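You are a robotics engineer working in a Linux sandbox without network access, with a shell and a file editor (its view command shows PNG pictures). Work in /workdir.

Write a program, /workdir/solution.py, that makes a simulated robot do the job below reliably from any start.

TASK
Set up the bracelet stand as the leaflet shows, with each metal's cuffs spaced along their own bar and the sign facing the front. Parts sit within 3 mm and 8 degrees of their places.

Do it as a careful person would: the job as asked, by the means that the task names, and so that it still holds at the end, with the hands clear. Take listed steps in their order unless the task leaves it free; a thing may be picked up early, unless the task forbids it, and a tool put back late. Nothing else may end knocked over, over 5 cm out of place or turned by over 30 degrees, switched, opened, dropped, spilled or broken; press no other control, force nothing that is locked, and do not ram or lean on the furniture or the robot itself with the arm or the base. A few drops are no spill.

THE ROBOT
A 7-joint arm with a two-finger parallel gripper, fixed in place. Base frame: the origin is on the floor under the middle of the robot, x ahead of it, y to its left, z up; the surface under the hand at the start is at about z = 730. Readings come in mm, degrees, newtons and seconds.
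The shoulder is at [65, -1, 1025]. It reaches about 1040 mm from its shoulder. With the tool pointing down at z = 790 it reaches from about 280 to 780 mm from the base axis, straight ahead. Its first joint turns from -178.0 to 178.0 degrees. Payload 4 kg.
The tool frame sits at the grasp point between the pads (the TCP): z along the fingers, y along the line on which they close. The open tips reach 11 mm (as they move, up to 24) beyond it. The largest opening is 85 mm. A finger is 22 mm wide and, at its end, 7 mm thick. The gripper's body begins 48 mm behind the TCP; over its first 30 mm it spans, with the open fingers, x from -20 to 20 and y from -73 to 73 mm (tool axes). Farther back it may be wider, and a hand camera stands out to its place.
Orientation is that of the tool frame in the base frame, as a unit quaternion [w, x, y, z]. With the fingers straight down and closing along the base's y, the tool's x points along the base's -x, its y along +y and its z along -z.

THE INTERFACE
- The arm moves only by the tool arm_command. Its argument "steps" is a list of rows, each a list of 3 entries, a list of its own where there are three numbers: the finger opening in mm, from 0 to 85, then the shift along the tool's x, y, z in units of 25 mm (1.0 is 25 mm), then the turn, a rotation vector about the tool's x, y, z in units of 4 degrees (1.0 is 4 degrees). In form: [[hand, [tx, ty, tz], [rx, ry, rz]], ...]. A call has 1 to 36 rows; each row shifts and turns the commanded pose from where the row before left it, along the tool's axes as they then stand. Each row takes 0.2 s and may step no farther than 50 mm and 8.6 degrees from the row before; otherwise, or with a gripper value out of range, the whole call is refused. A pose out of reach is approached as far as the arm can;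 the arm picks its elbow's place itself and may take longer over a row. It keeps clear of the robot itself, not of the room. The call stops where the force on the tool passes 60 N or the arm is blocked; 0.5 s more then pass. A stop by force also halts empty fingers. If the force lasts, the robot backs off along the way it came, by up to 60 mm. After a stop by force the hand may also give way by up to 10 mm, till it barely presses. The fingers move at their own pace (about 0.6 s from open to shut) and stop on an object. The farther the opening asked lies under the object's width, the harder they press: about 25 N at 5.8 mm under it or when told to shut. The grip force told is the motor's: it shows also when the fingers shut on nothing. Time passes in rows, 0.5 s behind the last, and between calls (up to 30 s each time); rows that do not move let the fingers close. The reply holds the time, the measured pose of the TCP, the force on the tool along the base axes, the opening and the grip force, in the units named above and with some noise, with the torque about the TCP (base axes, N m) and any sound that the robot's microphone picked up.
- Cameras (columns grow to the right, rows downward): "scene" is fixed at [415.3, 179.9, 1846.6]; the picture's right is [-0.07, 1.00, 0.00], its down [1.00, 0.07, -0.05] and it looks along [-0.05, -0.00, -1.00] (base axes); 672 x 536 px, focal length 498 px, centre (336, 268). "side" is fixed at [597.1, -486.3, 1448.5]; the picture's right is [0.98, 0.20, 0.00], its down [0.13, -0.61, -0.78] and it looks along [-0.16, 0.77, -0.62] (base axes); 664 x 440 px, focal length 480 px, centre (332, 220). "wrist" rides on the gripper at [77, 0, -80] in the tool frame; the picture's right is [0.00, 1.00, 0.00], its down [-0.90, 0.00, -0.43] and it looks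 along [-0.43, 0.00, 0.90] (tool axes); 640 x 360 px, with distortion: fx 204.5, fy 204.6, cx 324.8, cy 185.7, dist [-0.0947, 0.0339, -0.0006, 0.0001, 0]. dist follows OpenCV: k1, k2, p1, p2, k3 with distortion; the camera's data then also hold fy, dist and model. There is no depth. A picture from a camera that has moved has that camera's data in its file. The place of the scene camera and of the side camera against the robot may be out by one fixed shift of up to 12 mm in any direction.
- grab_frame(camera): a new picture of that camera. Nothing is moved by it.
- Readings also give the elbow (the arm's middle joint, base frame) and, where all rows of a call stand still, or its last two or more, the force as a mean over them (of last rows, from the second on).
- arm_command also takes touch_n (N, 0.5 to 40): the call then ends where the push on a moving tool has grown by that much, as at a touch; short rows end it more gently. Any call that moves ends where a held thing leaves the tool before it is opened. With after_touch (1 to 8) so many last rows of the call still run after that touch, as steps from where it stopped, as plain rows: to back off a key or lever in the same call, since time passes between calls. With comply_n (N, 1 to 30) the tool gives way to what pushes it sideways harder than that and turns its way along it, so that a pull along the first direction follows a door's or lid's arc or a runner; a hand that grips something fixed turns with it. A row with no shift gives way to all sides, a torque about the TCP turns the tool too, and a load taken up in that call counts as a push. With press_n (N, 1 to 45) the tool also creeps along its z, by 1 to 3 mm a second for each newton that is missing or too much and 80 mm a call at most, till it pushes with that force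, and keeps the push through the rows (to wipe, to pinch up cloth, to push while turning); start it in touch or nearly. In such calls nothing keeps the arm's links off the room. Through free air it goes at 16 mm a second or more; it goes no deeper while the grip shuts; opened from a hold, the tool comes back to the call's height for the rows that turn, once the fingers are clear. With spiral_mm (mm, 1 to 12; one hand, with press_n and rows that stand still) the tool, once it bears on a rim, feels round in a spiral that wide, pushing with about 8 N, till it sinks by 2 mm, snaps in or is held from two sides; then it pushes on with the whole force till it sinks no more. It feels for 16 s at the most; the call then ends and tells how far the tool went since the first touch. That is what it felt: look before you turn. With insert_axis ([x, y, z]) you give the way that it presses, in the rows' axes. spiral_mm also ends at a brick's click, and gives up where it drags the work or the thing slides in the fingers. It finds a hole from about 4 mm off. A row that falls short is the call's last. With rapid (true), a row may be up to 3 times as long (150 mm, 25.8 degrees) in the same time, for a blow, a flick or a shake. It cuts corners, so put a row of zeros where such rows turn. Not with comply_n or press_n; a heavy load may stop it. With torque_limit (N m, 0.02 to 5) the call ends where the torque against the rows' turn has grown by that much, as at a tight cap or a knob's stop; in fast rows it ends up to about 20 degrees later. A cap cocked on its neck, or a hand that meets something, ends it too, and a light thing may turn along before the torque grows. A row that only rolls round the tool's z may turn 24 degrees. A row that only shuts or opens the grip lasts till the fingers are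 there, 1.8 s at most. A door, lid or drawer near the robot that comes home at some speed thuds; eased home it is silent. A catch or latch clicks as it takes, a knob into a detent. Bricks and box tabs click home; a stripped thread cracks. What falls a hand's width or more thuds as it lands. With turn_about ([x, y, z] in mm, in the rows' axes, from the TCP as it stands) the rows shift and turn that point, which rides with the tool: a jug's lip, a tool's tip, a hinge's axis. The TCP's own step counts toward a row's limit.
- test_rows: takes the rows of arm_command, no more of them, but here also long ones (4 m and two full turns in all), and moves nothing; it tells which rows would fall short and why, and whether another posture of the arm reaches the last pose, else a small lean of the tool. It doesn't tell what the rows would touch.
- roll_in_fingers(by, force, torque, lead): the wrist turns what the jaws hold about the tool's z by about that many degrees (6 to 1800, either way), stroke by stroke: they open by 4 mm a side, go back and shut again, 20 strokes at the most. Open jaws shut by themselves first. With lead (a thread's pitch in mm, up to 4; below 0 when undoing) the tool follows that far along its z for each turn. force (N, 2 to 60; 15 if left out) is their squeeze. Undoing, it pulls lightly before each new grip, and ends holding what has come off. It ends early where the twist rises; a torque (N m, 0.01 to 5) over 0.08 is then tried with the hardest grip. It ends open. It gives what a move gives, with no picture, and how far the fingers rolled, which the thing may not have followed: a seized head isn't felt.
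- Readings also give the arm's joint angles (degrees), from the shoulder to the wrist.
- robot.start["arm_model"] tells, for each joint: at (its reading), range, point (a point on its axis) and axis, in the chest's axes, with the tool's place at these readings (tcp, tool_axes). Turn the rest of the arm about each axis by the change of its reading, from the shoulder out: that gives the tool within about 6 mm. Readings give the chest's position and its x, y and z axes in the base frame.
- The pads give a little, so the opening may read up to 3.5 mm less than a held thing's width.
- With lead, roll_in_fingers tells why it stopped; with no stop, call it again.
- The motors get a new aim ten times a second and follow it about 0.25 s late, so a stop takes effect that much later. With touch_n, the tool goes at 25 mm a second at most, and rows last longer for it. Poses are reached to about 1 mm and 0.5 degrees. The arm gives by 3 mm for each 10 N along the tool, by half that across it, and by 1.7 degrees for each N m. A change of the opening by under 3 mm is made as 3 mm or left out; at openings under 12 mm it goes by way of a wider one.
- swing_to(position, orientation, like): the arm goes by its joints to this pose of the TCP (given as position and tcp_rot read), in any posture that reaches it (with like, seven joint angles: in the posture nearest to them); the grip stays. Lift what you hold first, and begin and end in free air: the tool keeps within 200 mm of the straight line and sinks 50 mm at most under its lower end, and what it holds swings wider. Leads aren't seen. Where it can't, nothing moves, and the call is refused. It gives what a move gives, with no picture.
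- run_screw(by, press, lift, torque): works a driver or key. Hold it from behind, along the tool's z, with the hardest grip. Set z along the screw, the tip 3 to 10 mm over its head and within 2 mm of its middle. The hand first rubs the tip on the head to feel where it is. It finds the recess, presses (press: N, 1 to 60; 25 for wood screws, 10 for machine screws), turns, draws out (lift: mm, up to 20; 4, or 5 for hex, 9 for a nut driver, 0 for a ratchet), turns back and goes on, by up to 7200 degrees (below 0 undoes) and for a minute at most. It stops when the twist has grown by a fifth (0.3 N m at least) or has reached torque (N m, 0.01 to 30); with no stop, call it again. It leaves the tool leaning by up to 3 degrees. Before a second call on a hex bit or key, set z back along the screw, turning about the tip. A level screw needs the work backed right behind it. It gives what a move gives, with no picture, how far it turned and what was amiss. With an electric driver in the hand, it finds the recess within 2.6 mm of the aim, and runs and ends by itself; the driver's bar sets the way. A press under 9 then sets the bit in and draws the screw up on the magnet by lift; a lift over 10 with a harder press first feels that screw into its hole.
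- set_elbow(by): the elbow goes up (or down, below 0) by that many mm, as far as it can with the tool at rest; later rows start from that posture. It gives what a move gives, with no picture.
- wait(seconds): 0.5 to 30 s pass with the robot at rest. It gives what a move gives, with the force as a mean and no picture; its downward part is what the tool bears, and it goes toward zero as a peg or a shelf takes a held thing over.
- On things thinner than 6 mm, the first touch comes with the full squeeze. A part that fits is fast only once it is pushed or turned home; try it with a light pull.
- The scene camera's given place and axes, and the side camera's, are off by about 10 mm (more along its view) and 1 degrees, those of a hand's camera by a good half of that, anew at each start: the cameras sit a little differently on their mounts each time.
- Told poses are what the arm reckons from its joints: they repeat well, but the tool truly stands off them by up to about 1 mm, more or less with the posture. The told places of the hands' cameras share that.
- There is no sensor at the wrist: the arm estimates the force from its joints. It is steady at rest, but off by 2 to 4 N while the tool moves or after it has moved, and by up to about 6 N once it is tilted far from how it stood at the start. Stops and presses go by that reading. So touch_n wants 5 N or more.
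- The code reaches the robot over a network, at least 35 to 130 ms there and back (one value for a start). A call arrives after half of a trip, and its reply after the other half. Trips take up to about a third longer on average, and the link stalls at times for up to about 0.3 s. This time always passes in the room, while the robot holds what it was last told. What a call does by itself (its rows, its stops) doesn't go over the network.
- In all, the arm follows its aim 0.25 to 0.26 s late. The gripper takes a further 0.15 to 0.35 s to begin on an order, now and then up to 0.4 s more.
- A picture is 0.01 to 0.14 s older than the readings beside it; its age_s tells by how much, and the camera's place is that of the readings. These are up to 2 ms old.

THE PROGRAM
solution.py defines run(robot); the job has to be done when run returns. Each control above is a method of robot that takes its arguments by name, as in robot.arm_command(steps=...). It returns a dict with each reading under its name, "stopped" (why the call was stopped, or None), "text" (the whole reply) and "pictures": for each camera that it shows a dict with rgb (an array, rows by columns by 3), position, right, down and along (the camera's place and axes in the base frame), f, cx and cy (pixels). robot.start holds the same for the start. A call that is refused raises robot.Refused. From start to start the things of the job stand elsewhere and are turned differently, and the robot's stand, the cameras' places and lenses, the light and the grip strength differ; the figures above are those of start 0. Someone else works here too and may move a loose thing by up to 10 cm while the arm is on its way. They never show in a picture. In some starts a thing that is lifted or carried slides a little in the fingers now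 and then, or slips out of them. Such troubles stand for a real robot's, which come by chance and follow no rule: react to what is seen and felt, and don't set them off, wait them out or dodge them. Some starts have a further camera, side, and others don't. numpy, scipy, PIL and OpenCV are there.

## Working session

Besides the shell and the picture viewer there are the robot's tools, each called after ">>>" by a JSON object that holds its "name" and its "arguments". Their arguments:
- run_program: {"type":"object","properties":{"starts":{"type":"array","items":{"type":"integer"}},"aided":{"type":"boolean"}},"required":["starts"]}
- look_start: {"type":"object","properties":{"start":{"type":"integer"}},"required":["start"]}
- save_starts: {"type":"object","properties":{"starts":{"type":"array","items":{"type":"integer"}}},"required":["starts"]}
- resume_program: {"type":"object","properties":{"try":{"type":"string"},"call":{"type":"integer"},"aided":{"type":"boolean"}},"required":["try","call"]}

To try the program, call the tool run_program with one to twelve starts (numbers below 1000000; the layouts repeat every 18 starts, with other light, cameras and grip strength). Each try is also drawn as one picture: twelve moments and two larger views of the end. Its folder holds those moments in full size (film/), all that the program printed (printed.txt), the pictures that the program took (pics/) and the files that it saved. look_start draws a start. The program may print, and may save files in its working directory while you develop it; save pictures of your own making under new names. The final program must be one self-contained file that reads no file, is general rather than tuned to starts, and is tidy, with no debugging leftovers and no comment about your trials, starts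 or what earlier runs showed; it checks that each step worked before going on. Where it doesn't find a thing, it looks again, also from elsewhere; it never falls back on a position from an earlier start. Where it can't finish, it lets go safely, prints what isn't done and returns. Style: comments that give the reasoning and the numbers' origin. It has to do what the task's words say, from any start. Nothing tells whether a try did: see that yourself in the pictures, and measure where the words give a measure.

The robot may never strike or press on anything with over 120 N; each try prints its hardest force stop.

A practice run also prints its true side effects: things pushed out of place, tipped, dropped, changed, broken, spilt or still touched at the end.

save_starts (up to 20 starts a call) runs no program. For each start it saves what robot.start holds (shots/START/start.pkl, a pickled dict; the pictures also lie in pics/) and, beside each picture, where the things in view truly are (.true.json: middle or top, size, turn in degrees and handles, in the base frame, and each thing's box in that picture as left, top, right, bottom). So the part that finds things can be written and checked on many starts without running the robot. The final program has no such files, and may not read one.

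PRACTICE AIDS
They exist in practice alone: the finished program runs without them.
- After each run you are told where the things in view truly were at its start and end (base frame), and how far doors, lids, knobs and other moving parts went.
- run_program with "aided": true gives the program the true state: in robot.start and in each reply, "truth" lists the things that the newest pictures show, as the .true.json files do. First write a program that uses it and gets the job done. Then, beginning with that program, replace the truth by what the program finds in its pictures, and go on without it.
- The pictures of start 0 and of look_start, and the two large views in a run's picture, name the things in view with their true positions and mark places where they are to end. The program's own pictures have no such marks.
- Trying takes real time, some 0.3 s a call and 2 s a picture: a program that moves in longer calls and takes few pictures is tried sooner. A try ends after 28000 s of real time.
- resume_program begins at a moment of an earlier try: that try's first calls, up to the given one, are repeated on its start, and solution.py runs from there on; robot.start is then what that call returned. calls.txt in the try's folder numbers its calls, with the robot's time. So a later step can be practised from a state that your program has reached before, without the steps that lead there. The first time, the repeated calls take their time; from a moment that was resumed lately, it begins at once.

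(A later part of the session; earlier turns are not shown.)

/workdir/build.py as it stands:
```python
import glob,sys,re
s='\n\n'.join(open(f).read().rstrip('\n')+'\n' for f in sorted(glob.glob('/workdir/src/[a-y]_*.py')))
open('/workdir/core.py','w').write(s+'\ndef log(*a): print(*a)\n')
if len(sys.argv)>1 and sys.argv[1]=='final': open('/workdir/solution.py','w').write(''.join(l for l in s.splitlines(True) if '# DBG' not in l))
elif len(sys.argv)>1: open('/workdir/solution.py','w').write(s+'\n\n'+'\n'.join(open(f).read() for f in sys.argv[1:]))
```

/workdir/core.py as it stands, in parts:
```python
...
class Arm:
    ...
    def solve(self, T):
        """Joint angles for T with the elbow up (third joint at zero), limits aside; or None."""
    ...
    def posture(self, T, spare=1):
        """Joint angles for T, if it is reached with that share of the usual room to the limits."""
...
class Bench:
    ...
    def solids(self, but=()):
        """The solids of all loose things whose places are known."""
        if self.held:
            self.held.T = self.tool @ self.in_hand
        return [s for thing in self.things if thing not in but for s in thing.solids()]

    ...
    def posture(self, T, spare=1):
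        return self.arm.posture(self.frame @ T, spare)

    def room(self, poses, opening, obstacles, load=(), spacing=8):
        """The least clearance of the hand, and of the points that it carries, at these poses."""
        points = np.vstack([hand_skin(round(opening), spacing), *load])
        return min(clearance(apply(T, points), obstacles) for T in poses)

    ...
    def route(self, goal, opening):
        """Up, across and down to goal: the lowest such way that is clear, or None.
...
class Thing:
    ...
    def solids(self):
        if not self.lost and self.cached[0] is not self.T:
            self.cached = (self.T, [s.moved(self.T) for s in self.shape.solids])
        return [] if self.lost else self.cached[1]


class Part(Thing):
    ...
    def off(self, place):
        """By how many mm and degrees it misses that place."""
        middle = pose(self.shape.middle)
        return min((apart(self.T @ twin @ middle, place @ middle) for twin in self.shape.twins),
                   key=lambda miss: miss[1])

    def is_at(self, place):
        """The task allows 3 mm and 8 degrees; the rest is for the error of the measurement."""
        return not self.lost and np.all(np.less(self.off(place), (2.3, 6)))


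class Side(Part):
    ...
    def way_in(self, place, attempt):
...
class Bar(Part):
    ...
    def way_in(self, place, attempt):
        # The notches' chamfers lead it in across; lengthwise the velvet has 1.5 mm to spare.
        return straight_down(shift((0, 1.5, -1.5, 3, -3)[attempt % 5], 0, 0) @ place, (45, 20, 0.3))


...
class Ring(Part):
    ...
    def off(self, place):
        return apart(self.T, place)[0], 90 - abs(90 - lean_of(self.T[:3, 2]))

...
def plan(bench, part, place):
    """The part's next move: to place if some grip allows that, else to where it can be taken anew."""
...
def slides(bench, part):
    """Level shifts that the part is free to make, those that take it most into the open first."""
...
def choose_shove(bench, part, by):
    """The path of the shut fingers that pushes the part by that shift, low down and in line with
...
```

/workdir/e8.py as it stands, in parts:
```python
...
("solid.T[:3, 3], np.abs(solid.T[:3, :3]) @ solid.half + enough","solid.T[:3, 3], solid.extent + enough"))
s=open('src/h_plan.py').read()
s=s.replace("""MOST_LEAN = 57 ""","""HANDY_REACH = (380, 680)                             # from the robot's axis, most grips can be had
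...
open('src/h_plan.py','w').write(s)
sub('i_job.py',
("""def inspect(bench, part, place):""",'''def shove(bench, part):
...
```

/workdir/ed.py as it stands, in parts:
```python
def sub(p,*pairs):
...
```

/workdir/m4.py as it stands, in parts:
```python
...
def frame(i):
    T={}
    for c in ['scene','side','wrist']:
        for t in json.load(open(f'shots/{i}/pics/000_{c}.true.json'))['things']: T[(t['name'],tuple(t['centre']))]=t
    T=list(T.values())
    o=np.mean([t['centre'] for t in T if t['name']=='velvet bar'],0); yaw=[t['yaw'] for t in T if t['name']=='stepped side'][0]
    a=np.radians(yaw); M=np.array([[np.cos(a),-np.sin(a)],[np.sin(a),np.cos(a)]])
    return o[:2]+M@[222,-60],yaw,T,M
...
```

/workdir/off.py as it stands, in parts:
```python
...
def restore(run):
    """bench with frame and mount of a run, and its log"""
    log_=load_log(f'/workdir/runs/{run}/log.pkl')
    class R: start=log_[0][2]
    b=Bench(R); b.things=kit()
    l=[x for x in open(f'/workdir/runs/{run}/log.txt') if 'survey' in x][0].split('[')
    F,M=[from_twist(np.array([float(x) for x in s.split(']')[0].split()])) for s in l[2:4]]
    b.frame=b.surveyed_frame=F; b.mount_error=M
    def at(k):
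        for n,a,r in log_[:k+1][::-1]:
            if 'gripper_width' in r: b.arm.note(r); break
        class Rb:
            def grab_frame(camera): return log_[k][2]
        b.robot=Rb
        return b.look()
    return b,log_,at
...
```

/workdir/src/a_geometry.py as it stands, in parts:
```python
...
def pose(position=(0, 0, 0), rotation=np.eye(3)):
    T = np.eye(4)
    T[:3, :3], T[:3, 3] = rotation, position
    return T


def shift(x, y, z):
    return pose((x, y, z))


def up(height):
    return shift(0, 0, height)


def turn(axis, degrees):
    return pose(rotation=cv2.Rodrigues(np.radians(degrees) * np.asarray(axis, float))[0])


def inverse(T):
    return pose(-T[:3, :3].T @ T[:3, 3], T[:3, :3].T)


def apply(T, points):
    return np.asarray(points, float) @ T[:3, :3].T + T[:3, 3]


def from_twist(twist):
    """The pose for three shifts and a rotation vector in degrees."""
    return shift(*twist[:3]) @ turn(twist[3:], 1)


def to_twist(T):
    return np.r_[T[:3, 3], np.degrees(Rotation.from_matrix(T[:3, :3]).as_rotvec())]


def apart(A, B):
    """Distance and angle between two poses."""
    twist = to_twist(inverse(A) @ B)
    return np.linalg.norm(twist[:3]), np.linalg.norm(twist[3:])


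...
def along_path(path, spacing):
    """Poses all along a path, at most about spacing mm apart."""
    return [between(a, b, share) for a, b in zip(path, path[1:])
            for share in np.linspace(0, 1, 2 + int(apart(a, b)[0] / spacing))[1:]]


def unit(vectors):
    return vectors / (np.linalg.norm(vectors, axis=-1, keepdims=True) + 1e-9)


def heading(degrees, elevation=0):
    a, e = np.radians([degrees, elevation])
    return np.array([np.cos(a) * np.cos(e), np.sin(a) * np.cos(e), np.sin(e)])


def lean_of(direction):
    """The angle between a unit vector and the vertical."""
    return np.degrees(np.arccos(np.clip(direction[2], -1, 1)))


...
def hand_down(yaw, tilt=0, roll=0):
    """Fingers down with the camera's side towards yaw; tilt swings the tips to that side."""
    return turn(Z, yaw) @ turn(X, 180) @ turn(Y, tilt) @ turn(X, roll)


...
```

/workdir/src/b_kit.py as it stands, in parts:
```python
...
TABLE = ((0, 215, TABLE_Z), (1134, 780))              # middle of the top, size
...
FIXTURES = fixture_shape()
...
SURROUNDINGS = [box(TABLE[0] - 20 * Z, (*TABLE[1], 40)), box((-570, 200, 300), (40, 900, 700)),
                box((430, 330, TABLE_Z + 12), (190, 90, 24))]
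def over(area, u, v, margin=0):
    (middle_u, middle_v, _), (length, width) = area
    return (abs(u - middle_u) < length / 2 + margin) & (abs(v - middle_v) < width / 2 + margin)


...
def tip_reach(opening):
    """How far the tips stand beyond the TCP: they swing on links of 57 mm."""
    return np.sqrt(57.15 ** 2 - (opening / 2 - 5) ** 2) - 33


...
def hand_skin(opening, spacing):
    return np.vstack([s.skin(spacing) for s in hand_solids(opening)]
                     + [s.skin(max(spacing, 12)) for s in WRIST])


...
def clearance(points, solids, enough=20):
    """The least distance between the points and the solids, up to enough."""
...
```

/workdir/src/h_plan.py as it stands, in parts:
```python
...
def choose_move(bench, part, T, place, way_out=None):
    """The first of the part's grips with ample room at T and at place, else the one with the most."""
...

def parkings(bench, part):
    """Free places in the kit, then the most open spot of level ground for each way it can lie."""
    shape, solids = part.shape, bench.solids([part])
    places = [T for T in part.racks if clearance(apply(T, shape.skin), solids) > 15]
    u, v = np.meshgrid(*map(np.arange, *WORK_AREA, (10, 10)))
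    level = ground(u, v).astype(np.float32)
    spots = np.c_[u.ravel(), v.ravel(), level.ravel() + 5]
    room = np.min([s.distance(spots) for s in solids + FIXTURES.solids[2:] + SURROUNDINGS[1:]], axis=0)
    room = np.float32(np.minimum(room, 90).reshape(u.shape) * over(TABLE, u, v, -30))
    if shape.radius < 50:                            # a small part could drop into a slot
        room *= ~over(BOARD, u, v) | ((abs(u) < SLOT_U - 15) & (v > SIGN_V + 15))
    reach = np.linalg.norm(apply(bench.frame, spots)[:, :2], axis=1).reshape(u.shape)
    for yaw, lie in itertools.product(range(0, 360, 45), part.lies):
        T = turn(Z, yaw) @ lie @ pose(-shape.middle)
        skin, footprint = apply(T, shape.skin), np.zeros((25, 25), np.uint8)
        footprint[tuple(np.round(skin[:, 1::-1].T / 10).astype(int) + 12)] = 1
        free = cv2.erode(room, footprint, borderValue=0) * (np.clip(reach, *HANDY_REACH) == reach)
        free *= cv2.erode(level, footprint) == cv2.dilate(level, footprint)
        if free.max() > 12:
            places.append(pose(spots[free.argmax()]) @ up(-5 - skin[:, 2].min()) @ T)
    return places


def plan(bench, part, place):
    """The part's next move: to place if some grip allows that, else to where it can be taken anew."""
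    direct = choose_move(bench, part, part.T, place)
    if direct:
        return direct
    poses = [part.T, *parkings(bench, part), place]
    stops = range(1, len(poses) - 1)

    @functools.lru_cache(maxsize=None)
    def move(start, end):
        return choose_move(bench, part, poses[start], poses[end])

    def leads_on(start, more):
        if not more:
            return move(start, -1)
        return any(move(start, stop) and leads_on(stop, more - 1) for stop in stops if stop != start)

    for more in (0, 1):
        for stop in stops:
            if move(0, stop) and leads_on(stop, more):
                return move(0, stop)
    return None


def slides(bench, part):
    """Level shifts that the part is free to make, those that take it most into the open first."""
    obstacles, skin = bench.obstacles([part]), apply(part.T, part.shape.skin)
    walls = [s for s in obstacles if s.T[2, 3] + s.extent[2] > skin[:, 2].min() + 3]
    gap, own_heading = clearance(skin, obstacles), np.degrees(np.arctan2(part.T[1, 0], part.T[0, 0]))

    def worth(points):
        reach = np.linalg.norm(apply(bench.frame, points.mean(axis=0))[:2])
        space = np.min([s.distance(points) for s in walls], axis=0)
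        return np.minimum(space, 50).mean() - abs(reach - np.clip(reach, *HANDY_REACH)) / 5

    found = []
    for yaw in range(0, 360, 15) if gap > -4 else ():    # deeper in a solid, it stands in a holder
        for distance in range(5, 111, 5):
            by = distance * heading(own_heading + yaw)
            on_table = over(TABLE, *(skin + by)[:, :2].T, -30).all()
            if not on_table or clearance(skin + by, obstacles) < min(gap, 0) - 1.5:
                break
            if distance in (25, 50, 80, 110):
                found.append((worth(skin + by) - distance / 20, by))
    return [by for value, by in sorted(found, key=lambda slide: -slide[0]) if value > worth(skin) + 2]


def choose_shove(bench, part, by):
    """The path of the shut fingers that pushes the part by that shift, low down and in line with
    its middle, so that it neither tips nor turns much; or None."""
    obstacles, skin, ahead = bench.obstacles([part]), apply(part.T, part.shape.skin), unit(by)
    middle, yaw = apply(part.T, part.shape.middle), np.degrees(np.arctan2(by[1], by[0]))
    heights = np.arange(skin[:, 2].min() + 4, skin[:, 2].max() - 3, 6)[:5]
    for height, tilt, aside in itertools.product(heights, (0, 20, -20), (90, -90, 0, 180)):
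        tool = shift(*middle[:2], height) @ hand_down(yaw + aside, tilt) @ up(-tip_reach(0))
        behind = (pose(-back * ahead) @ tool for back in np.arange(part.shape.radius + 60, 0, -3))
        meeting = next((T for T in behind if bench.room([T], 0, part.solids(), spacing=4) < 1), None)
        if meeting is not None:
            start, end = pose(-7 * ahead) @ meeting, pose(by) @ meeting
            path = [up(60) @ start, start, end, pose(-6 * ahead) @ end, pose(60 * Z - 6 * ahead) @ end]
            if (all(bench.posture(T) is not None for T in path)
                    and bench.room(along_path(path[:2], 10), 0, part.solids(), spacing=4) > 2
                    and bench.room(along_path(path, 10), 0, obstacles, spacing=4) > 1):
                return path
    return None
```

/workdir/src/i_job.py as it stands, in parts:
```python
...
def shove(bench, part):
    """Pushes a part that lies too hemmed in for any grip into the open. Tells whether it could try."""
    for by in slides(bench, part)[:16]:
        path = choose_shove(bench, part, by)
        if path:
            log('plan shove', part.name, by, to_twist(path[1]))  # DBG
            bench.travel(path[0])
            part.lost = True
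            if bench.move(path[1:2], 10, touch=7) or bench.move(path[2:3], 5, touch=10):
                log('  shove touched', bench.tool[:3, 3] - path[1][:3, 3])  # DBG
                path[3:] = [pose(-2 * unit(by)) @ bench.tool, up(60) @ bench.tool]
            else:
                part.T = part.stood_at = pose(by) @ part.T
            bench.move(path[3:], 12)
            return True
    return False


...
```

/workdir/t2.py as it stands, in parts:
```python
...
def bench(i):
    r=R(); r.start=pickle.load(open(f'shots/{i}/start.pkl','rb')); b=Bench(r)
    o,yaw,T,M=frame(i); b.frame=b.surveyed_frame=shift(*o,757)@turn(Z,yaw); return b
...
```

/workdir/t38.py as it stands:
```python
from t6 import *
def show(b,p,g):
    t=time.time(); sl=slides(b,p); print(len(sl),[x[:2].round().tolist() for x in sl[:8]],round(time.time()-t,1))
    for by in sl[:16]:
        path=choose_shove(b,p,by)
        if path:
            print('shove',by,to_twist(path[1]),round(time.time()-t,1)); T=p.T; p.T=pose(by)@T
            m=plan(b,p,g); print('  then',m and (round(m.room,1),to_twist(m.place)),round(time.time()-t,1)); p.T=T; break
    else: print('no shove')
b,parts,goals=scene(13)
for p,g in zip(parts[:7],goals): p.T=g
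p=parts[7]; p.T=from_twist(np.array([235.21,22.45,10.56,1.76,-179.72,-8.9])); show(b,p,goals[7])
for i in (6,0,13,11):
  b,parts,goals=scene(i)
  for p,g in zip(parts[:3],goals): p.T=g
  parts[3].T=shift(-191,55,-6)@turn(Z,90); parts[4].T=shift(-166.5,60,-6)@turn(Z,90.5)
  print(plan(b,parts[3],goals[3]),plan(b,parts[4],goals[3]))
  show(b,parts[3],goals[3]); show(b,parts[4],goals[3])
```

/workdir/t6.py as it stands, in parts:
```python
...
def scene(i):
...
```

```bash
cat /tmp/bash_jobs.1000/21e823f1ca2f/stdout; kill -- -$(cat /tmp/bash_jobs.1000/21e823f1ca2f/pid); cd /workdir; cat t2.py | head -30
```

```text
41:[160]   confirm bar [-190.86   60.03   -6.     25.    -25.    -87.47] 0.94 0.51 3 0.1
59:[197] bar at [-277.09   60.13   -6.25    0.22    0.43   89.96] moved [-0.08 -0.23  0.39 -0.57  0.12  0.02] 0.92
23 [[-12.0, -22.0], [-14.0, 48.0], [-17.0, -18.0], [-12.0, -49.0], [-6.0, -24.0], [-13.0, 21.0], [-18.0, 17.0], [-31.0, 106.0]] 0.5
no shove
None None
34 [[-48.0, 13.0], [-50.0, 0.0], [-43.0, 25.0], [-57.0, 57.0], [-48.0, -13.0], [-69.0, 40.0], [-77.0, 21.0], [-35.0, 35.0]] 1.1
no shove
14 [[25.0, 44.0], [18.0, 18.0], [13.0, 48.0], [22.0, 13.0], [12.0, 22.0], [24.0, 7.0], [18.0, -18.0], [25.0, 0.0]] 0.6
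no shove
None None
36 [[-48.0, 13.0], [-50.0, 0.0], [-43.0, 25.0], [-57.0, 57.0], [-48.0, -13.0], [-69.0, 40.0], [-55.0, 95.0], [-40.0, 69.0]] 1.1
no shove
19 [[20.0, 77.0], [28.0, 106.0], [25.0, 44.0], [13.0, 48.0], [18.0, 18.0], [22.0, 13.0], [12.0, 22.0], [24.0, 7.0]] 0.7
shove [-0.7 80.   0. ] [-173.6  -65.4   20.7   -0.7  160.     0.1] 46.9
  then (np.float64(4.7), array([ 0.,  0., 91.,  0.,  0.,  0.])) 46.9
None None
36 [[-48.0, 13.0], [-50.0, 0.0], [-43.0, 25.0], [-57.0, 57.0], [-48.0, -13.0], [-69.0, 40.0], [-55.0, 95.0], [-40.0, 69.0]] 1.2
no shove
19 [[20.0, 77.0], [28.0, 106.0], [13.0, 48.0], [25.0, 44.0], [18.0, 18.0], [22.0, 13.0], [12.0, 22.0], [24.0, 7.0]] 0.7
shove [ -1. 110.   0.] [-173.6  -65.4   20.7   -0.7  160.     0.1] 34.1
  then (np.float64(4.7), array([ 0.,  0., 91.,  0.,  0.,  0.])) 34.2
None None
31 [[-48.0, 13.0], [-50.0, 0.0], [-48.0, -13.0], [-69.0, 40.0], [-43.0, 25.0], [-57.0, 57.0], [-77.0, 21.0], [-43.0, -25.0]] 1.1
no shove
15 [[25.0, 44.0], [20.0, 77.0], [18.0, 18.0], [22.0, 13.0], [13.0, 48.0], [12.0, 22.0], [24.0, 7.0], [18.0, -18.0]] 0.7
no shove
from core import *
import pickle,time,sys
from m4 import frame
class R: pass
def bench(i):
    r=R(); r.start=pickle.load(open(f'shots/{i}/start.pkl','rb')); b=Bench(r)
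    o,yaw,T,M=frame(i); b.frame=b.surveyed_frame=shift(*o,757)@turn(Z,yaw); return b
def best(b,part,poses,obst):
    out=[]
    for g in part.grips():
        row=[]
        for t in part.twins:
            Ts=[P@t@g for P in poses]
            if Ts[0][2,2]>-0.6: continue
            if any(b.posture(T) is None for T in Ts): continue
            row.append(b.room([up(0)@T for T in Ts],part.opening,obst,spacing=4))
        out.append(round(max(row),1) if row else None)
    return out
if __name__=='__main__':
  for i in map(int,sys.argv[1:]):
    b=bench(i); print('layout',i)
    sides=[Side('s',shift(*p,-4.5)) for p in SIDE_HOLDERS]
    bars=[Bar('b',shift(u,60,-6)@turn(Z,90)) for u in (-167,-222,-277)]
    cuffs=[Cuff('c',shift(u,v,17)) for v in RACK_V for u in RACK_PLACES]
    sign=Sign('sign',shift(*SIGN_HOLDER,-18)); post=Post('p',shift(200,200,-14)); ring=Ring('r',shift(0,-150,-23))
    b.things=sides+bars+cuffs+[sign,post,ring]
    goals=[shift(100,0,0),shift(-100,0,0)]+[shift(0,v,z+6) for v,z in NOTCHES]+[shift(u,v,z+6-15.2) for v,z in NOTCHES[::-1] for u in CUFF_PLACES]+[shift(*HOLE,0),shift(*HOLE,14),shift(0,SIGN_V,-12)]
    for p,g in zip(sides+bars+cuffs+[post,ring,sign],goals):
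        t=time.time(); ob=b.obstacles([p])
        print(p.name,p.T[:3,3],'pick',best(b,p,[p.T,up(p.overlook)@p.T],ob)[:14],'place',best(b,p,p.way_in(g,0),ob)[:14],round(time.time()-t,1)); p.T=gbash: kill: (-3874) - No such process
```

```bash
cd /workdir && cat > t39.py <<'EOF'
from t6 import *
b,parts,goals=scene(13)
for p,g in zip(parts[:7],goals): p.T=g
part=parts[7]; part.T=from_twist(np.array([235.21,22.45,10.56,1.76,-179.72,-8.9])); bench=b
for by in slides(b,part)[:4]:
    print(by)
    obstacles, skin, ahead = bench.obstacles([part]), apply(part.T, part.shape.skin), unit(by)
    middle, yaw = apply(part.T, part.shape.middle), np.degrees(np.arctan2(by[1], by[0]))
    heights = np.arange(skin[:, 2].min() + 4, skin[:, 2].max() - 3, 6)[:5]
    for height, tilt, aside in itertools.product(heights[::4], (0, 20, -20), (90, -90, 0, 180)):
        tool = shift(*middle[:2], height) @ hand_down(yaw + aside, tilt) @ up(-tip_reach(0))
        behind = (pose(-back * ahead) @ tool for back in np.arange(part.shape.radius + 60, 0, -3))
        meeting = next((T for T in behind if bench.room([T], 0, part.solids(), spacing=4) < 1), None)
        if meeting is not None:
            start, end = pose(-7 * ahead) @ meeting, pose(by) @ meeting
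            path = [up(60) @ start, start, end, pose(-6 * ahead) @ end, pose(60 * Z - 6 * ahead) @ end]
            print(round(height),tilt,aside,start[:3,3],[bench.posture(T) is not None for T in path[:3]],round(bench.room(along_path(path[:2], 10), 0, part.solids(), spacing=4),1),[round(bench.room([T], 0, obstacles, spacing=4),1) for T in path])
EOF
OMP_NUM_THREADS=1 python3 t39.py | sed 's/np.float64//g' | head -60
```

```text
[-12.1 -21.9   0. ]
-14 0 90 [262.4  71.9   9.9] [True, True, True] 5.4 [(18.0), (-3.7), (-4.0), (-4.0), (0.8)]
-14 0 -90 [262.4  71.9   9.9] [True, True, True] 5.4 [(18.0), (-3.7), (-4.0), (-4.0), (0.8)]
-14 0 0 [258.   64.1   9.9] [False, False, False] 5.7 [(14.0), (-2.4), (-4.0), (-3.9), (-2.0)]
-14 0 180 [258.   64.1   9.9] [True, True, True] 5.7 [(14.0), (-2.4), (-4.0), (-3.9), (-2.0)]
-14 20 90 [253.8  73.3   8.5] [True, True, True] 4.0 [(17.8), (-2.7), (-3.6), (-3.9), (-0.7)]
-14 20 -90 [263.8  57.5   8.5] [True, True, True] 1.3 [(8.2), (-4.0), (-4.0), (-4.0), (-3.6)]
-14 20 0 [257.6  63.3   8.5] [False, False, False] 1.0 [(5.9), (-0.6), (-4.0), (-4.0), (-3.3)]
-14 20 180 [262.8  72.7   8.5] [True, False, False] 5.5 [(19.9), (-3.4), (-3.9), (-3.9), (4.3)]
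-14 -20 90 [263.8  57.5   8.5] [True, True, True] 1.3 [(8.2), (-4.0), (-4.0), (-4.0), (-3.6)]
-14 -20 -90 [253.8  73.3   8.5] [True, True, True] 4.0 [(17.8), (-2.7), (-3.7), (-3.9), (-0.7)]
-14 -20 0 [262.8  72.7   8.5] [False, False, False] 5.5 [(19.9), (-3.4), (-3.9), (-3.9), (4.3)]
-14 -20 180 [257.6  63.3   8.5] [True, True, True] 1.0 [(5.9), (-0.6), (-4.0), (-4.0), (-3.3)]
10 0 90 [258.   64.1  33.9] [True, True, True] 6.1 [20, (6.2), (-3.8), (-3.4), 20]
10 0 -90 [258.   64.1  33.9] [True, True, True] 6.1 [20, (6.2), (-3.8), (-3.4), 20]
10 0 0 [256.6  61.4  33.9] [False, False, False] 5.5 [20, (6.8), (-3.9), (-3.5), 20]
10 0 180 [256.6  61.4  33.9] [True, True, True] 5.5 [20, (6.8), (-3.9), (-3.5), 20]
10 20 90 [250.9  68.   32.5] [True, True, True] 5.6 [20, (8.6), (-4.0), (-3.6), (19.9)]
10 20 -90 [262.3  54.8  32.5] [True, True, True] 2.7 [20, (-0.3), (-3.9), (-4.0), (18.2)]
10 20 0 [260.5  68.6  32.5] [False, False, False] 6.5 [20, (8.5), (-4.0), (-4.0), (19.3)]
10 20 180 [254.1  56.9  32.5] [True, False, False] 5.1 [20, (-2.9), (-4.0), (-4.0), (18.2)]
10 -20 90 [262.3  54.8  32.5] [True, True, True] 2.7 [20, (-0.3), (-3.9), (-4.0), (18.2)]
10 -20 -90 [250.9  68.   32.5] [True, True, True] 5.6 [20, (8.6), (-4.0), (-3.6), (14.5)]
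10 -20 0 [254.1  56.9  32.5] [False, False, False] 5.1 [20, (-2.9), (-4.0), (-4.0), (18.2)]
10 -20 180 [260.5  68.6  32.5] [True, True, True] 6.5 [20, (8.5), (-4.0), (-4.0), (19.3)]
[-13.9  48.    0. ]
-14 0 90 [250.8 -31.4   9.9] [True, True, True] 5.0 [(13.5), (-3.9), (-4.0), (-3.8), (-2.0)]
-14 0 -90 [250.8 -31.4   9.9] [True, True, True] 5.0 [(13.5), (-3.9), (-4.0), (-3.8), (-2.0)]
-14 0 0 [248.3 -22.7   9.9] [True, True, True] 5.2 [20, (4.0), (-4.0), (-3.9), (-1.3)]
-14 0 180 [248.3 -22.7   9.9] [True, True, True] 5.2 [20, (4.0), (-4.0), (-3.9), (-1.3)]
-14 20 90 [257.9 -26.2   8.5] [True, True, True] 4.4 [(17.6), (-0.6), (-3.9), (-3.9), (-3.4)]
-14 20 -90 [242.1 -30.8   8.5] [True, False, True] 4.2 [(15.6), (-4.0), (-3.1), (-3.4), (0.5)]
-14 20 0 [248.9 -24.8   8.5] [True, True, True] 2.1 [20, (-1.1), (-4.0), (-4.0), (-0.9)]
-14 20 180 [251.9 -35.    8.5] [True, True, True] 7.2 [(5.4), (0.2), (-4.0), (-3.9), (0.7)]
-14 -20 90 [242.1 -30.8   8.5] [True, False, True] 4.2 [(15.6), (-4.0), (-4.7), (-5.8), (0.5)]
-14 -20 -90 [257.9 -26.2   8.5] [True, True, True] 4.4 [(17.6), (-0.6), (-3.9), (-3.9), (-3.4)]
-14 -20 0 [251.9 -35.    8.5] [True, True, True] 7.2 [(5.4), (0.2), (-4.0), (-3.9), (0.7)]
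-14 -20 180 [248.9 -24.8   8.5] [True, True, True] 2.1 [20, (-1.1), (-4.0), (-4.0), (-0.9)]
10 0 90 [249.2 -25.6  33.9] [True, True, True] 7.2 [20, (8.1), (-4.0), (-3.6), 20]
10 0 -90 [249.2 -25.6  33.9] [True, True, True] 7.2 [20, (8.1), (-4.0), (-3.6), 20]
10 0 0 [248.3 -22.7  33.9] [True, True, True] 7.2 [20, (15.7), (-4.0), (-3.4), 20]
10 0 180 [248.3 -22.7  33.9] [True, True, True] 7.2 [20, (15.7), (-4.0), (-3.4), 20]
10 20 90 [257.  -23.3  32.5] [True, True, True] 7.2 [20, (11.2), (-4.0), (-3.9), (18.2)]
10 20 -90 [241.3 -27.9  32.5] [True, True, True] 7.1 [20, (4.9), (-3.3), (-2.9), 20]
10 20 0 [249.8 -27.7  32.5] [True, True, True] 4.9 [20, (3.0), (-4.0), (-3.9), (18.2)]
10 20 180 [246.9 -17.8  32.5] [True, True, True] 6.9 [20, (8.6), (-4.0), (-4.0), (18.4)]
10 -20 90 [241.3 -27.9  32.5] [True, True, True] 7.1 [20, (4.9), (-3.8), (-4.4), 20]
10 -20 -90 [257.  -23.3  32.5] [True, True, True] 7.2 [20, (11.2), (-4.0), (-3.9), (18.2)]
10 -20 0 [246.9 -17.8  32.5] [True, True, True] 6.9 [20, (8.6), (-4.0), (-4.0), (18.4)]
10 -20 180 [249.8 -27.7  32.5] [True, True, True] 4.9 [20, (3.0), (-4.0), (-3.9), (18.2)]
[-17.3 -18.    0. ]
-14 0 90 [272.1  61.1   9.9] [True, True, True] 4.5 [(8.1), (-3.7), (-3.9), (-4.0), (-1.1)]
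-14 0 -90 [272.1  61.1   9.9] [True, True, True] 4.5 [(8.1), (-3.7), (-3.9), (-4.0), (-1.1)]
-14 0 0 [265.9  54.6   9.9] [False, False, False] 5.0 [(7.7), (-3.8), (-3.9), (-3.9), (-2.0)]
-14 0 180 [265.9  54.6   9.9] [True, True, True] 5.0 [(7.7), (-3.8), (-3.9), (-3.9), (-2.0)]
-14 20 90 [266.2  66.7   8.5] [True, True, True] 4.1 [(11.3), (-2.6), (-4.0), (-4.0), (-1.1)]
-14 20 -90 [263.5  40.3   8.5] [True, True, True] 2.8 [(-0.6), (-4.0), (-4.0), (-4.0), (-2.9)]
-14 20 0 [265.3  54.    8.5] [False, False, False] 5.8 [(3.1), (-3.2), (-3.9), (-4.0), (-3.6)]
-14 20 180 [272.7  61.6   8.5] [True, False, False] 5.2 [(8.0), (-3.4), (-3.9), (-4.0), (1.9)]
-14 -20 90 [263.5  40.3   8.5] [True, True, True] 2.8 [(-0.6), (-4.0), (-4.0), (-4.0), (-2.9)]
```

```bash
cd /workdir && cat > e9.py <<'EOF'
from ed import sub
sub('h_plan.py',
(("def parkings(bench, part):","    u, v = np.meshgrid"),'''def open_places(bench, part, lies):
    """The most open spot of level ground for the part, for each of these turns and eight headings."""
    shape, solids, places = part.shape, bench.solids([part]), []
'''),
("in itertools.product(range(0, 360, 45), part.lies):","in itertools.product(range(0, 360, 45), lies):"),
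("""    poses = [part.T, *parkings(bench, part), place]
""","""    racks = [T for T in part.racks if clearance(apply(T, part.shape.skin), bench.solids([part])) > 15]
    poses = [part.T, *racks, *open_places(bench, part, part.lies), place]
"""),
("""                return move(0, stop)
    return None
""","""                return move(0, stop)
    # Fallen into a tight spot, it may at least be lifted into the open as it lies.
    as_it_lies = [pose(rotation=part.T[:3, :3])] if lean_of(part.T[:3, 2]) > 15 else []
    moves = (choose_move(bench, part, part.T, T) for T in open_places(bench, part, as_it_lies)
             if apart(T, part.T)[0] > 40)
    return next(filter(None, moves), None)
"""),
(("    found = []\n    for yaw in range(0, 360, 15) if gap","def choose_shove"),'''    found = []
    for yaw in range(0, 360, 15) if gap > -4 else ():    # deeper in a solid, it stands in a holder
        best = (worth(skin) + 2, None)
        for distance in range(5, 111, 5):
            by = distance * heading(own_heading + yaw)
            on_table = over(TABLE, *(skin + by)[:, :2].T, -30).all()
            if not on_table or clearance(skin + by, obstacles) < min(gap, 0) - 1.5:
                break
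            best = max(best, (worth(skin + by) - distance / 20, by), key=lambda slide: slide[0])
        found.append(best)
    return [by for _, by in sorted(found, key=lambda slide: -slide[0]) if by is not None]


'''),
("""        behind = (pose(-back * ahead) @ tool for back in np.arange(part.shape.radius + 60, 0, -3))
        meeting = next((T for T in behind if bench.room([T], 0, part.solids(), spacing=4) < 1), None)
        if meeting is not None:
            start, end = pose(-7 * ahead) @ meeting, pose(by) @ meeting
            path = [up(60) @ start, start, end, pose(-6 * ahead) @ end, pose(60 * Z - 6 * ahead) @ end]
            if (all(bench.posture(T) is not None for T in path)
""","""        hand = apply(tool, hand_skin(0, 4))
        hand = hand[hand[:, 2] < skin[:, 2].max() + 1]
        back = next((back for back in np.arange(part.shape.radius + 60, 0, -3)
                     if clearance(hand - back * ahead, part.solids(), 1) < 1), None)
        if back:
            start, end = pose(-(back + 7) * ahead) @ tool, pose(by - back * ahead) @ tool
            path = [up(60) @ start, start, end, pose(-6 * ahead) @ end, pose(60 * Z - 6 * ahead) @ end]
            if (bench.room(path, 0, obstacles) > 1 and all(bench.posture(T) is not None for T in path)
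"""))
sub('i_job.py',("in slides(bench, part)[:16]:","in slides(bench, part):"))
EOF
python3 e9.py && python3 build.py && sed -i 's/sl\[:16\]/sl/; s/^p=parts\[7\]; p.T=from_twist(np.array(\[235.21,22.45,10.56,1.76,-179.72,-8.9\])); show/p=parts[7]; p.T=from_twist(np.array([235.21,22.45,10.56,1.76,-179.72,-8.9])); t=time.time(); m=plan(b,p,goals[7]); print(m.room,m.grip.width,to_twist(m.place),time.time()-t); show/' t38.py && OMP_NUM_THREADS=1 timeout 550 python3 t38.py
```

```text
4.427115837187579 13 [-210.    29.8   10.6 -174.3   -1.7    0.1] 36.81290102005005
13 [[-12.0, -22.0], [-14.0, -14.0], [-11.0, 38.0], [-11.0, -44.0], [-17.0, -10.0], [-14.0, -4.0], [-16.0, 26.0], [-15.0, -0.0]] 1.4
no shove
None None
11 [[-48.0, 13.0], [-50.0, 0.0], [-48.0, 27.0], [-49.0, 49.0], [-48.0, -13.0], [-50.0, 87.0], [-48.0, -28.0], [-35.0, -35.0]] 3.2
no shove
11 [[22.0, 39.0], [21.0, 21.0], [14.0, 53.0], [22.0, 13.0], [19.0, 5.0], [20.0, 0.0], [19.0, -5.0], [17.0, -10.0]] 1.9
no shove
None None
12 [[-48.0, 13.0], [-50.0, 0.0], [-48.0, 27.0], [-49.0, 49.0], [-48.0, -13.0], [-47.0, 82.0], [-48.0, -28.0], [-28.0, 106.0]] 3.1
shove [  0. 110.   0.] [-191.   -76.3   10.2    0.   180.     0. ] 8.2
  then (np.float64(4.7), array([ 0.,  0., 91.,  0.,  0.,  0.])) 8.4
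12 [[23.0, 87.0], [25.0, 44.0], [21.0, 21.0], [22.0, 13.0], [19.0, 5.0], [20.0, 0.0], [19.0, -5.0], [17.0, -10.0]] 2.2
shove [-0.7 85.   0. ] [-173.6  -65.4   20.7   -0.7  160.     0.1] 7.4
  then (np.float64(4.7), array([ 0.,  0., 91.,  0.,  0.,  0.])) 7.5
None None
12 [[-48.0, 13.0], [-50.0, 0.0], [-48.0, 27.0], [-49.0, 49.0], [-48.0, -13.0], [-47.0, 82.0], [-48.0, -28.0], [-28.0, 106.0]] 3.0
shove [  0. 110.   0.] [-191.   -76.3   10.2    0.   180.     0. ] 8.2
  then (np.float64(4.7), array([ 0.,  0., 91.,  0.,  0.,  0.])) 8.3
12 [[23.0, 87.0], [20.0, 35.0], [18.0, 18.0], [17.0, 10.0], [19.0, 5.0], [20.0, 0.0], [19.0, -5.0], [17.0, -10.0]] 2.0
shove [-0.8 95.   0. ] [-173.6  -65.4   20.7   -0.7  160.     0.1] 6.7
  then (np.float64(4.7), array([ 0.,  0., 91.,  0.,  0.,  0.])) 6.8
None None
11 [[-48.0, 13.0], [-50.0, 0.0], [-52.0, 30.0], [-48.0, -13.0], [-67.0, 67.0], [-48.0, -28.0], [-55.0, 95.0], [-35.0, -35.0]] 2.7
no shove
11 [[22.0, 39.0], [20.0, 77.0], [21.0, 21.0], [22.0, 13.0], [19.0, 5.0], [20.0, 0.0], [19.0, -5.0], [17.0, -10.0]] 1.9
no shove
```

```bash
cd /workdir && cat > t39.py <<'EOF'
from t6 import *
b,parts,goals=scene(int(sys.argv[1]))
for p,g in zip(parts[:3],goals): p.T=g
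parts[3].T=shift(-191,55,-6)@turn(Z,90); parts[4].T=shift(-166.5,60,-6)@turn(Z,90.5)
part=parts[3]; bench=b
sl=slides(b,part); print([x[:2].round().tolist() for x in sl])
for by in [x for x in sl if abs(x[0])<2]:
    print(by)
    obstacles, skin, ahead = bench.obstacles([part]), apply(part.T, part.shape.skin), unit(by)
    middle, yaw = apply(part.T, part.shape.middle), np.degrees(np.arctan2(by[1], by[0]))
    heights = np.arange(skin[:, 2].min() + 4, skin[:, 2].max() - 3, 6)[:5]
    for height, tilt, aside in itertools.product(heights[:2], (0, 20, -20), (90, -90, 0, 180)):
        tool = shift(*middle[:2], height) @ hand_down(yaw + aside, tilt) @ up(-tip_reach(0))
        behind = (pose(-back * ahead) @ tool for back in np.arange(part.shape.radius + 60, 0, -3))
        meeting = next((T for T in behind if bench.room([T], 0, part.solids(), spacing=4) < 1), None)
        if meeting is not None:
            start, end = pose(-7 * ahead) @ meeting, pose(by) @ meeting
            path = [up(60) @ start, start, end, pose(-6 * ahead) @ end, pose(60 * Z - 6 * ahead) @ end]
            print(round(height),tilt,aside,start[:3,3],[bench.posture(T) is not None for T in path[:3]],b.arm.solve(b.frame@start).round(),round(bench.room(along_path(path[:2], 10), 0, part.solids(), spacing=4),1),[round(bench.room([T], 0, obstacles, spacing=4),1) for T in path])
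print(b.arm.limits)
EOF
OMP_NUM_THREADS=1 python3 t39.py 6 | sed 's/np.float64//g' | head -60
```

```text
[[-48.0, 13.0], [-50.0, 0.0], [-48.0, 27.0], [-49.0, 49.0], [-48.0, -13.0], [-50.0, 87.0], [-48.0, -28.0], [-35.0, -35.0], [-28.0, 106.0], [-20.0, -35.0], [-9.0, -34.0]]
[[-175.  175.]
 [-126.  126.]
 [-175.  175.]
 [   2.  145.]
 [-175.  175.]
 [-117.  117.]
 [-175.  175.]]
```

```bash
cd /workdir && for f in runs/01[0-7]_start*/log.txt runs/00[5-9]_start*/log.txt; do grep -H -B3 -A12 "slipped" $f | grep -E " at \[|slipped|confirm" | cut -c1-170 | sed 's#runs/##; s#/log.txt##'; done | head -90; python3 -c "import mujoco; print(mujoco.__version__)"
```

```text
013_start10-[55] side room 4.8 at [-377.26   70.38   -4.52    0.28    0.38    0.09] moved [-1.   -0.35 -0.09 -0.08  0.23  0.44] 0.94
013_start10:[60] the side slipped out of the fingers
013_start10-[63] bar room 4.7 at [-167.15   60.47   -5.81    2.6     2.61   89.93] moved [ 0.07  0.35  0.14  2.45 -0.01  0.01] 0.95
013_start10-[77] bar room 4.6 at [-222.23   60.43   -6.07    2.63    2.69   89.93] moved [0.13 0.44 0.32 1.62 0.16 0.  ] 0.88
013_start10-[197] post room 4.8 at [197.93 207.8  -13.73  -0.46   0.23  90.  ] moved [-0.33 -0.07 -0.03 -0.11 -0.    0.  ] 0.71
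013_start10:[202] the post slipped out of the fingers
013_start10-[205] ring room 4.7 at [-145.18  211.21  -22.94   -0.     -0.     90.  ] moved [-0.59  1.02 -0.02 -0.    0.   -0.  ] 0.71
013_start10-[216] ring room 4.7 at [316.14  99.29 -13.89   0.01  -0.01  90.  ] moved [-3.7  -1.8  -0.01 -0.   -0.01  0.  ] 0.78
013_start10-[229] sign room 4.1 at [-236.58 -100.61  -18.73   -1.93   -0.39   -3.33] moved [-0.    0.44 -0.   -0.14 -0.01 -1.05] 0.35
014_start19-[69] side at [-376.99   69.74   -4.92   -0.1     0.06   -0.06] moved [-0.43 -0.46  0.08 -0.25  0.15  0.23] 0.87
014_start19:[74] TROUBLE the side slipped out of the fingers [-377.27   81.76  145.07] 189.2
014_start19-[92]   confirm side [-138.09   40.71  -17.03  121.8     0.5  -123.13] 0.18 0.06 3 -7.1
014_start19-[101]   confirm side [-141.69   29.53  -17.16   -5.57  -92.19    0.92] 0.32 0.11 3 -5.9
014_start19-[119]   confirm side [-204.32  -36.4    26.43  -75.55  -51.74  -52.38] 0.25 0.01 3 -0.9
014_start19-[137]   confirm side [-232.82  -16.93   52.87  -79.96  -27.44  -28.7 ] 0.25 0.06 3 0.5
014_start19-[146]   confirm side [-189.18   62.03  -10.19   -1.39  -31.03   -0.26] 0.23 0.12 3 -4.2
014_start26-[194] aluminium cuff at [334.82 -69.89  17.16  -0.04  -0.06  -0.13] moved [ 0.2   0.03 -0.02 -0.    0.21  0.09] 0.92
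014_start26:[200] TROUBLE the aluminium cuff slipped out of the fingers [335.33 -95.85 162.61] 433.2
014_start26-[222]   confirm aluminium cuff [ 341.84  -71.43   17.23    6.28 -120.85 -127.32] 0.83 0.49 3 0.0
014_start26-[224] aluminium cuff at [382.06  30.04  17.38   0.12   1.67  -0.75] moved [-0.77 -0.    0.02  0.    1.59 -0.92] 0.98
014_start30-[356] copper cuff at [382.72 130.11  17.33   0.03   0.81  -0.35] moved [-0.13 -0.03  0.   -0.    0.86  0.11] 0.98
014_start30:[361] TROUBLE the copper cuff slipped out of the fingers [382.67 103.98  86.3 ] 698.3
014_start30-[384]   confirm copper cuff [383.3  129.89  17.67 -28.44   0.03  -1.08] 0.8 0.61 3 0.5
014_start30-[386] copper cuff at [383.11 129.91  17.5  -28.41   0.63  -1.4 ] moved [-0.19  0.1  -0.14  0.03  0.65 -0.16] 0.97
014_start30:[393] TROUBLE the copper cuff slipped out of the fingers [352.26 -15.95 129.63] 790.1
014_start30-[416]   confirm copper cuff [ 309.03   15.3    10.69   75.85 -149.87  -28.39] 0.8 0.51 3 -0.6
015_start34-[167] bar at [-277.32   60.33   -6.16    2.86    2.91   89.93] moved [ 0.17  0.15  0.22  2.08  0.11 -0.05] 0.89
015_start34:[172] TROUBLE the bar slipped out of the fingers [-276.21   85.88   35.26] 424.8
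015_start34-[188]   confirm bar [-276.86   60.75   -6.1    66.27  -66.47  -71.24] 0.75 0.39 3 -0.1
015_start34-[192] bar at [-276.91   60.54   -5.78   66.25  -65.95  -71.6 ] moved [ 0.21  0.32  0.07 -0.41  0.1  -0.32] 0.85
016_start45-[245] bar at [-277.31   60.27   -6.37    0.53    0.99   89.94] moved [ 0.12 -0.3   0.57 -0.9   0.2  -0.09] 0.93
016_start45:[250] TROUBLE the bar slipped out of the fingers [-277.82   85.54   46.36] 591.5
016_start45-[269]   confirm bar [-276.64   62.6    -6.21   68.81  -68.75  -69.56] 0.79 0.47 3 -0.2
016_start45-[271] bar at [-276.65   62.96   -5.73    0.49    0.74   90.03] moved [ 0.36  0.01  0.48  0.11  0.16 -0.02] 0.95
016_start48-[80] side at [-328.91   69.57   -4.93   -0.08    0.08    0.05] moved [ 0.69 -0.11  0.29 -0.03  0.02  0.03] 0.92
016_start48:[85] TROUBLE the side slipped out of the fingers [-329.12   77.71  140.19] 210.5
016_start48-[102]   confirm side [-184.21 -192.83  -11.91  -52.46   50.1    78.89] 0.27 0.11 3 -2.0
016_start48-[109]   confirm side [-243.09 -188.99  -10.44  -51.04   44.47   77.9 ] 0.22 0.06 3 4.2
016_start48-[116]   confirm side [-140.34  -37.4    -1.01    0.31  -49.55   -0.04] 0.24 0.03 3 2.1
3.10.0grep: runs/00[5-9]_start*/log.txt: No such file or directory
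```

```bash
cd /workdir && cat > drops.py <<'EOF'
"""own physics model of the kit: where do dropped parts come to rest?"""
from t6 import *
import mujoco
def q(T):
    x,y,z,w=Rotation.from_matrix(T[:3,:3]).as_quat(); return f'pos="{T[0,3]/1e3} {T[1,3]/1e3} {T[2,3]/1e3}" quat="{w} {x} {y} {z}"'
def geom(s,extra=''):
    h=s.half/1e3
    return f'<geom type="cylinder" size="{h[0]} {h[2]}" {q(s.T)} {extra}/>' if s.is_round else f'<geom type="box" size="{h[0]} {h[1]} {h[2]}" {q(s.T)} {extra}/>'
def simulate(b,free,part,vel,spin):
    static=[s for t in b.things if t not in free for s in t.solids()]+FIXTURES.solids+SURROUNDINGS[:2]
    xml='<mujoco><option timestep="0.0005"/><default><geom friction="0.6 0.005 0.0003" condim="6" solref="0.004 1"/></default><worldbody>'+''.join(geom(s) for s in static)
    for p in free:
        d=8000 if isinstance(p,(Cuff,Ring)) else 700
        xml+=f'<body {q(p.T)}><freejoint/>'+''.join(geom(s,f'density="{d}"') for s in p.shape.solids)+'</body>'
    m=mujoco.MjModel.from_xml_string(xml+'</worldbody></mujoco>'); d=mujoco.MjData(m)
    k=free.index(part); d.qvel[6*k:6*k+3]=vel/1e3; d.qvel[6*k+3:6*k+6]=part.T[:3,:3].T@spin
    mujoco.mj_step(m,d,6000)
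    for k,p in enumerate(free):
        x=d.qpos[7*k:7*k+7]; T=pose(x[:3]*1e3,Rotation.from_quat(x[[4,5,6,3]]).as_matrix())
        if p is part or apart(T,p.T)[0]>3 or apart(T,p.T)[1]>8: p.T=T
def case(n):
    rng=np.random.default_rng(n); i=int(rng.integers(18)); b,parts,goals=scene(i)
    k=[rng.integers(2),2+rng.integers(3),5+rng.integers(9),5+rng.integers(9),14,15+rng.integers(2),17][n%7]
    cf=parts[5:14]; order=rng.permutation(9); Ts=[c.T for c in cf]
    for c,j in zip(cf,order): c.T=Ts[j]
    for p,g in zip(parts[:k],goals): p.T=g
    p=parts[k]; m=plan(b,p,goals[k]); late=rng.random()<0.3
    b.arm.tool=b.frame@m.way_out[-1]@m.grip.T; b.held=p; b.in_hand=inverse(m.grip.T); b.load=apply(b.in_hand,p.shape.skin); b.arm.reading=dict(b.arm.reading,gripper_width=m.grip.width)
    T0=p.T; route=b.route(p.way_in(m.place,0)[0]@m.grip.T,0); b.held=None
    path=along_path([T0]+m.way_out+[T@b.in_hand for T in route],3)
    s=np.cumsum([0]+[apart(a,c)[0] for a,c in zip(path,path[1:])])
    j=min(np.searchsorted(s,rng.uniform(125,s[-1]) if late else rng.uniform(25,125)),len(path)-2)
    p.T=path[j]; vel=unit(path[j+1][:3,3]-path[j][:3,3])*rng.uniform(0,150)
    free=[x for x in parts if x is p or not isinstance(x,(Side,Sign,Post,Ring)) or (isinstance(x,(Post,Ring)) and parts.index(x)>k)]
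    simulate(b,free,p,vel+rng.normal(0,15,3),rng.normal(0,1.5,3))
    return dict(n=n,layout=i,k=int(k),late=bool(late),Ts=[x.T for x in parts])
def load(c):
    b,parts,goals=scene(c['layout'])
    for p,T in zip(parts,c['Ts']): p.T=T
    return b,parts,goals
if __name__=='__main__':
    out=[]
    for n in range(int(sys.argv[1]),int(sys.argv[2])):
        t=time.time()
        try: c=case(n)
        except Exception as e: print(n,'ERR',repr(e)); continue
        out.append(c); print(n,c['layout'],c['k'],c['late'],to_twist(c['Ts'][c['k']]),round(time.time()-t,1),flush=True)
        pickle.dump(out,open(f'v/drops{sys.argv[1]}.pkl','wb'))
EOF
OMP_NUM_THREADS=1 timeout 500 python3 drops.py 0 14
```

```text
0 15 1 False [-376.8   67.5    5.5    0.    -0.1    3.5] 1.5
1 8 4 False [-278.9   60.4   -5.9  -12.1  -13.5   96.1] 1.9
2 15 7 False [343.9  31.5  17.7  20.7  -1.4 -18.6] 1.9
3 14 6 False [331.5  28.3  17.7 -24.    0.6 -16.1] 1.7
4 13 14 False [105.9 187.2  -0.6 -93.4  66.5 -23.9] 3.8
5 12 16 True [ 159.6  -41.2   41.6   15.1   14.1 -122.2] 5.0
6 8 17 False [-236.8  -94.7   -4.5 -102.5   -3.9    4.8] 2.8
7 17 1 False [-328.    69.3    5.5   -0.     0.     8.9] 1.6
8 12 2 True [ 55.5 -72.8  12.1 -49.1 -36.7  66.7] 1.7
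9 7 7 False [288.7 -70.   17.   10.6   0.8   8.7] 2.0
10 13 12 False [273.9  29.9  17.  -10.7   0.8  -9. ] 3.0
11 2 14 False [202.8 117.9  -5.3  57.6  -9.4 -16.9] 3.2
12 11 15 False [-66.5 153.7 -13.8   0.    0.   14.7] 4.0
13 16 17 False [-232.8  -91.7   -5.1  -94.2   26.1  -29.8] 2.7
```

```bash
cd /workdir && sed -i 's/vel+rng.normal(0,15,3),rng.normal(0,1.5,3))/vel+rng.normal(0,40,3),rng.normal(0,3 if k<2 else 2,3))/' drops.py && cat > cover.py <<'EOF'
from drops import *
def solve(b,p,g,note):
    for n in range(6):
        if p.is_at(g): return True
        if isinstance(p,Cuff) and p.off(g)[0]<15 and choose_move(b,p,p.T,g,[up(2.5)@p.T]): note.append('nudge'); return True
        m=plan(b,p,g)
        if m: p.T=m.place; note.append(f'{m.room:.1f}'); continue
        for by in slides(b,p):
            if choose_shove(b,p,by): p.T=pose(by)@p.T; note.append('shove%d'%np.linalg.norm(by)); break
        else: return False
    return False
def test(c):
    b,parts,goals=load(c); _,kit,_=scene(c['layout']); k=c['k']; out=[]; t=time.time()
    for j,(p,g) in enumerate(zip(parts,goals)):
        untouched=p.is_at(g) if j<k else j>k and any(np.allclose(p.T,x.T) for x in kit)
        if untouched: 
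            if j>k: p.T=g
            continue
        note=[]; tw=to_twist(p.T); ok=solve(b,p,g,note); out.append(f"{'' if ok else 'FAIL '}{j}{p.name} {tw} {' '.join(note)}"); p.T=g
    print(c['n'],'L',c['layout'],'late' if c['late'] else '',' | '.join(out),f'{time.time()-t:.0f}s',flush=True)
def cases():
    return {c['n']:c for f in glob.glob('v/drops*.pkl') for c in pickle.load(open(f,'rb'))}
import glob
if __name__=='__main__':
    C=cases(); a=sys.argv[1:]
    for n in (range(*map(int,a[0].split(':'))) if ':' in a[0] else map(int,a)):
        if n in C: test(C[n])
EOF
export OMP_NUM_THREADS=1; (python3 drops.py 0 140 > v/d0.txt; python3 cover.py 0:140 > v/c0.txt) & (python3 drops.py 140 280 > v/d1.txt; python3 cover.py 140:280 > v/c1.txt) & wait
```

```text
Still running in the background as job /tmp/bash_jobs.1000/76016925d82f (pid 4154).
```

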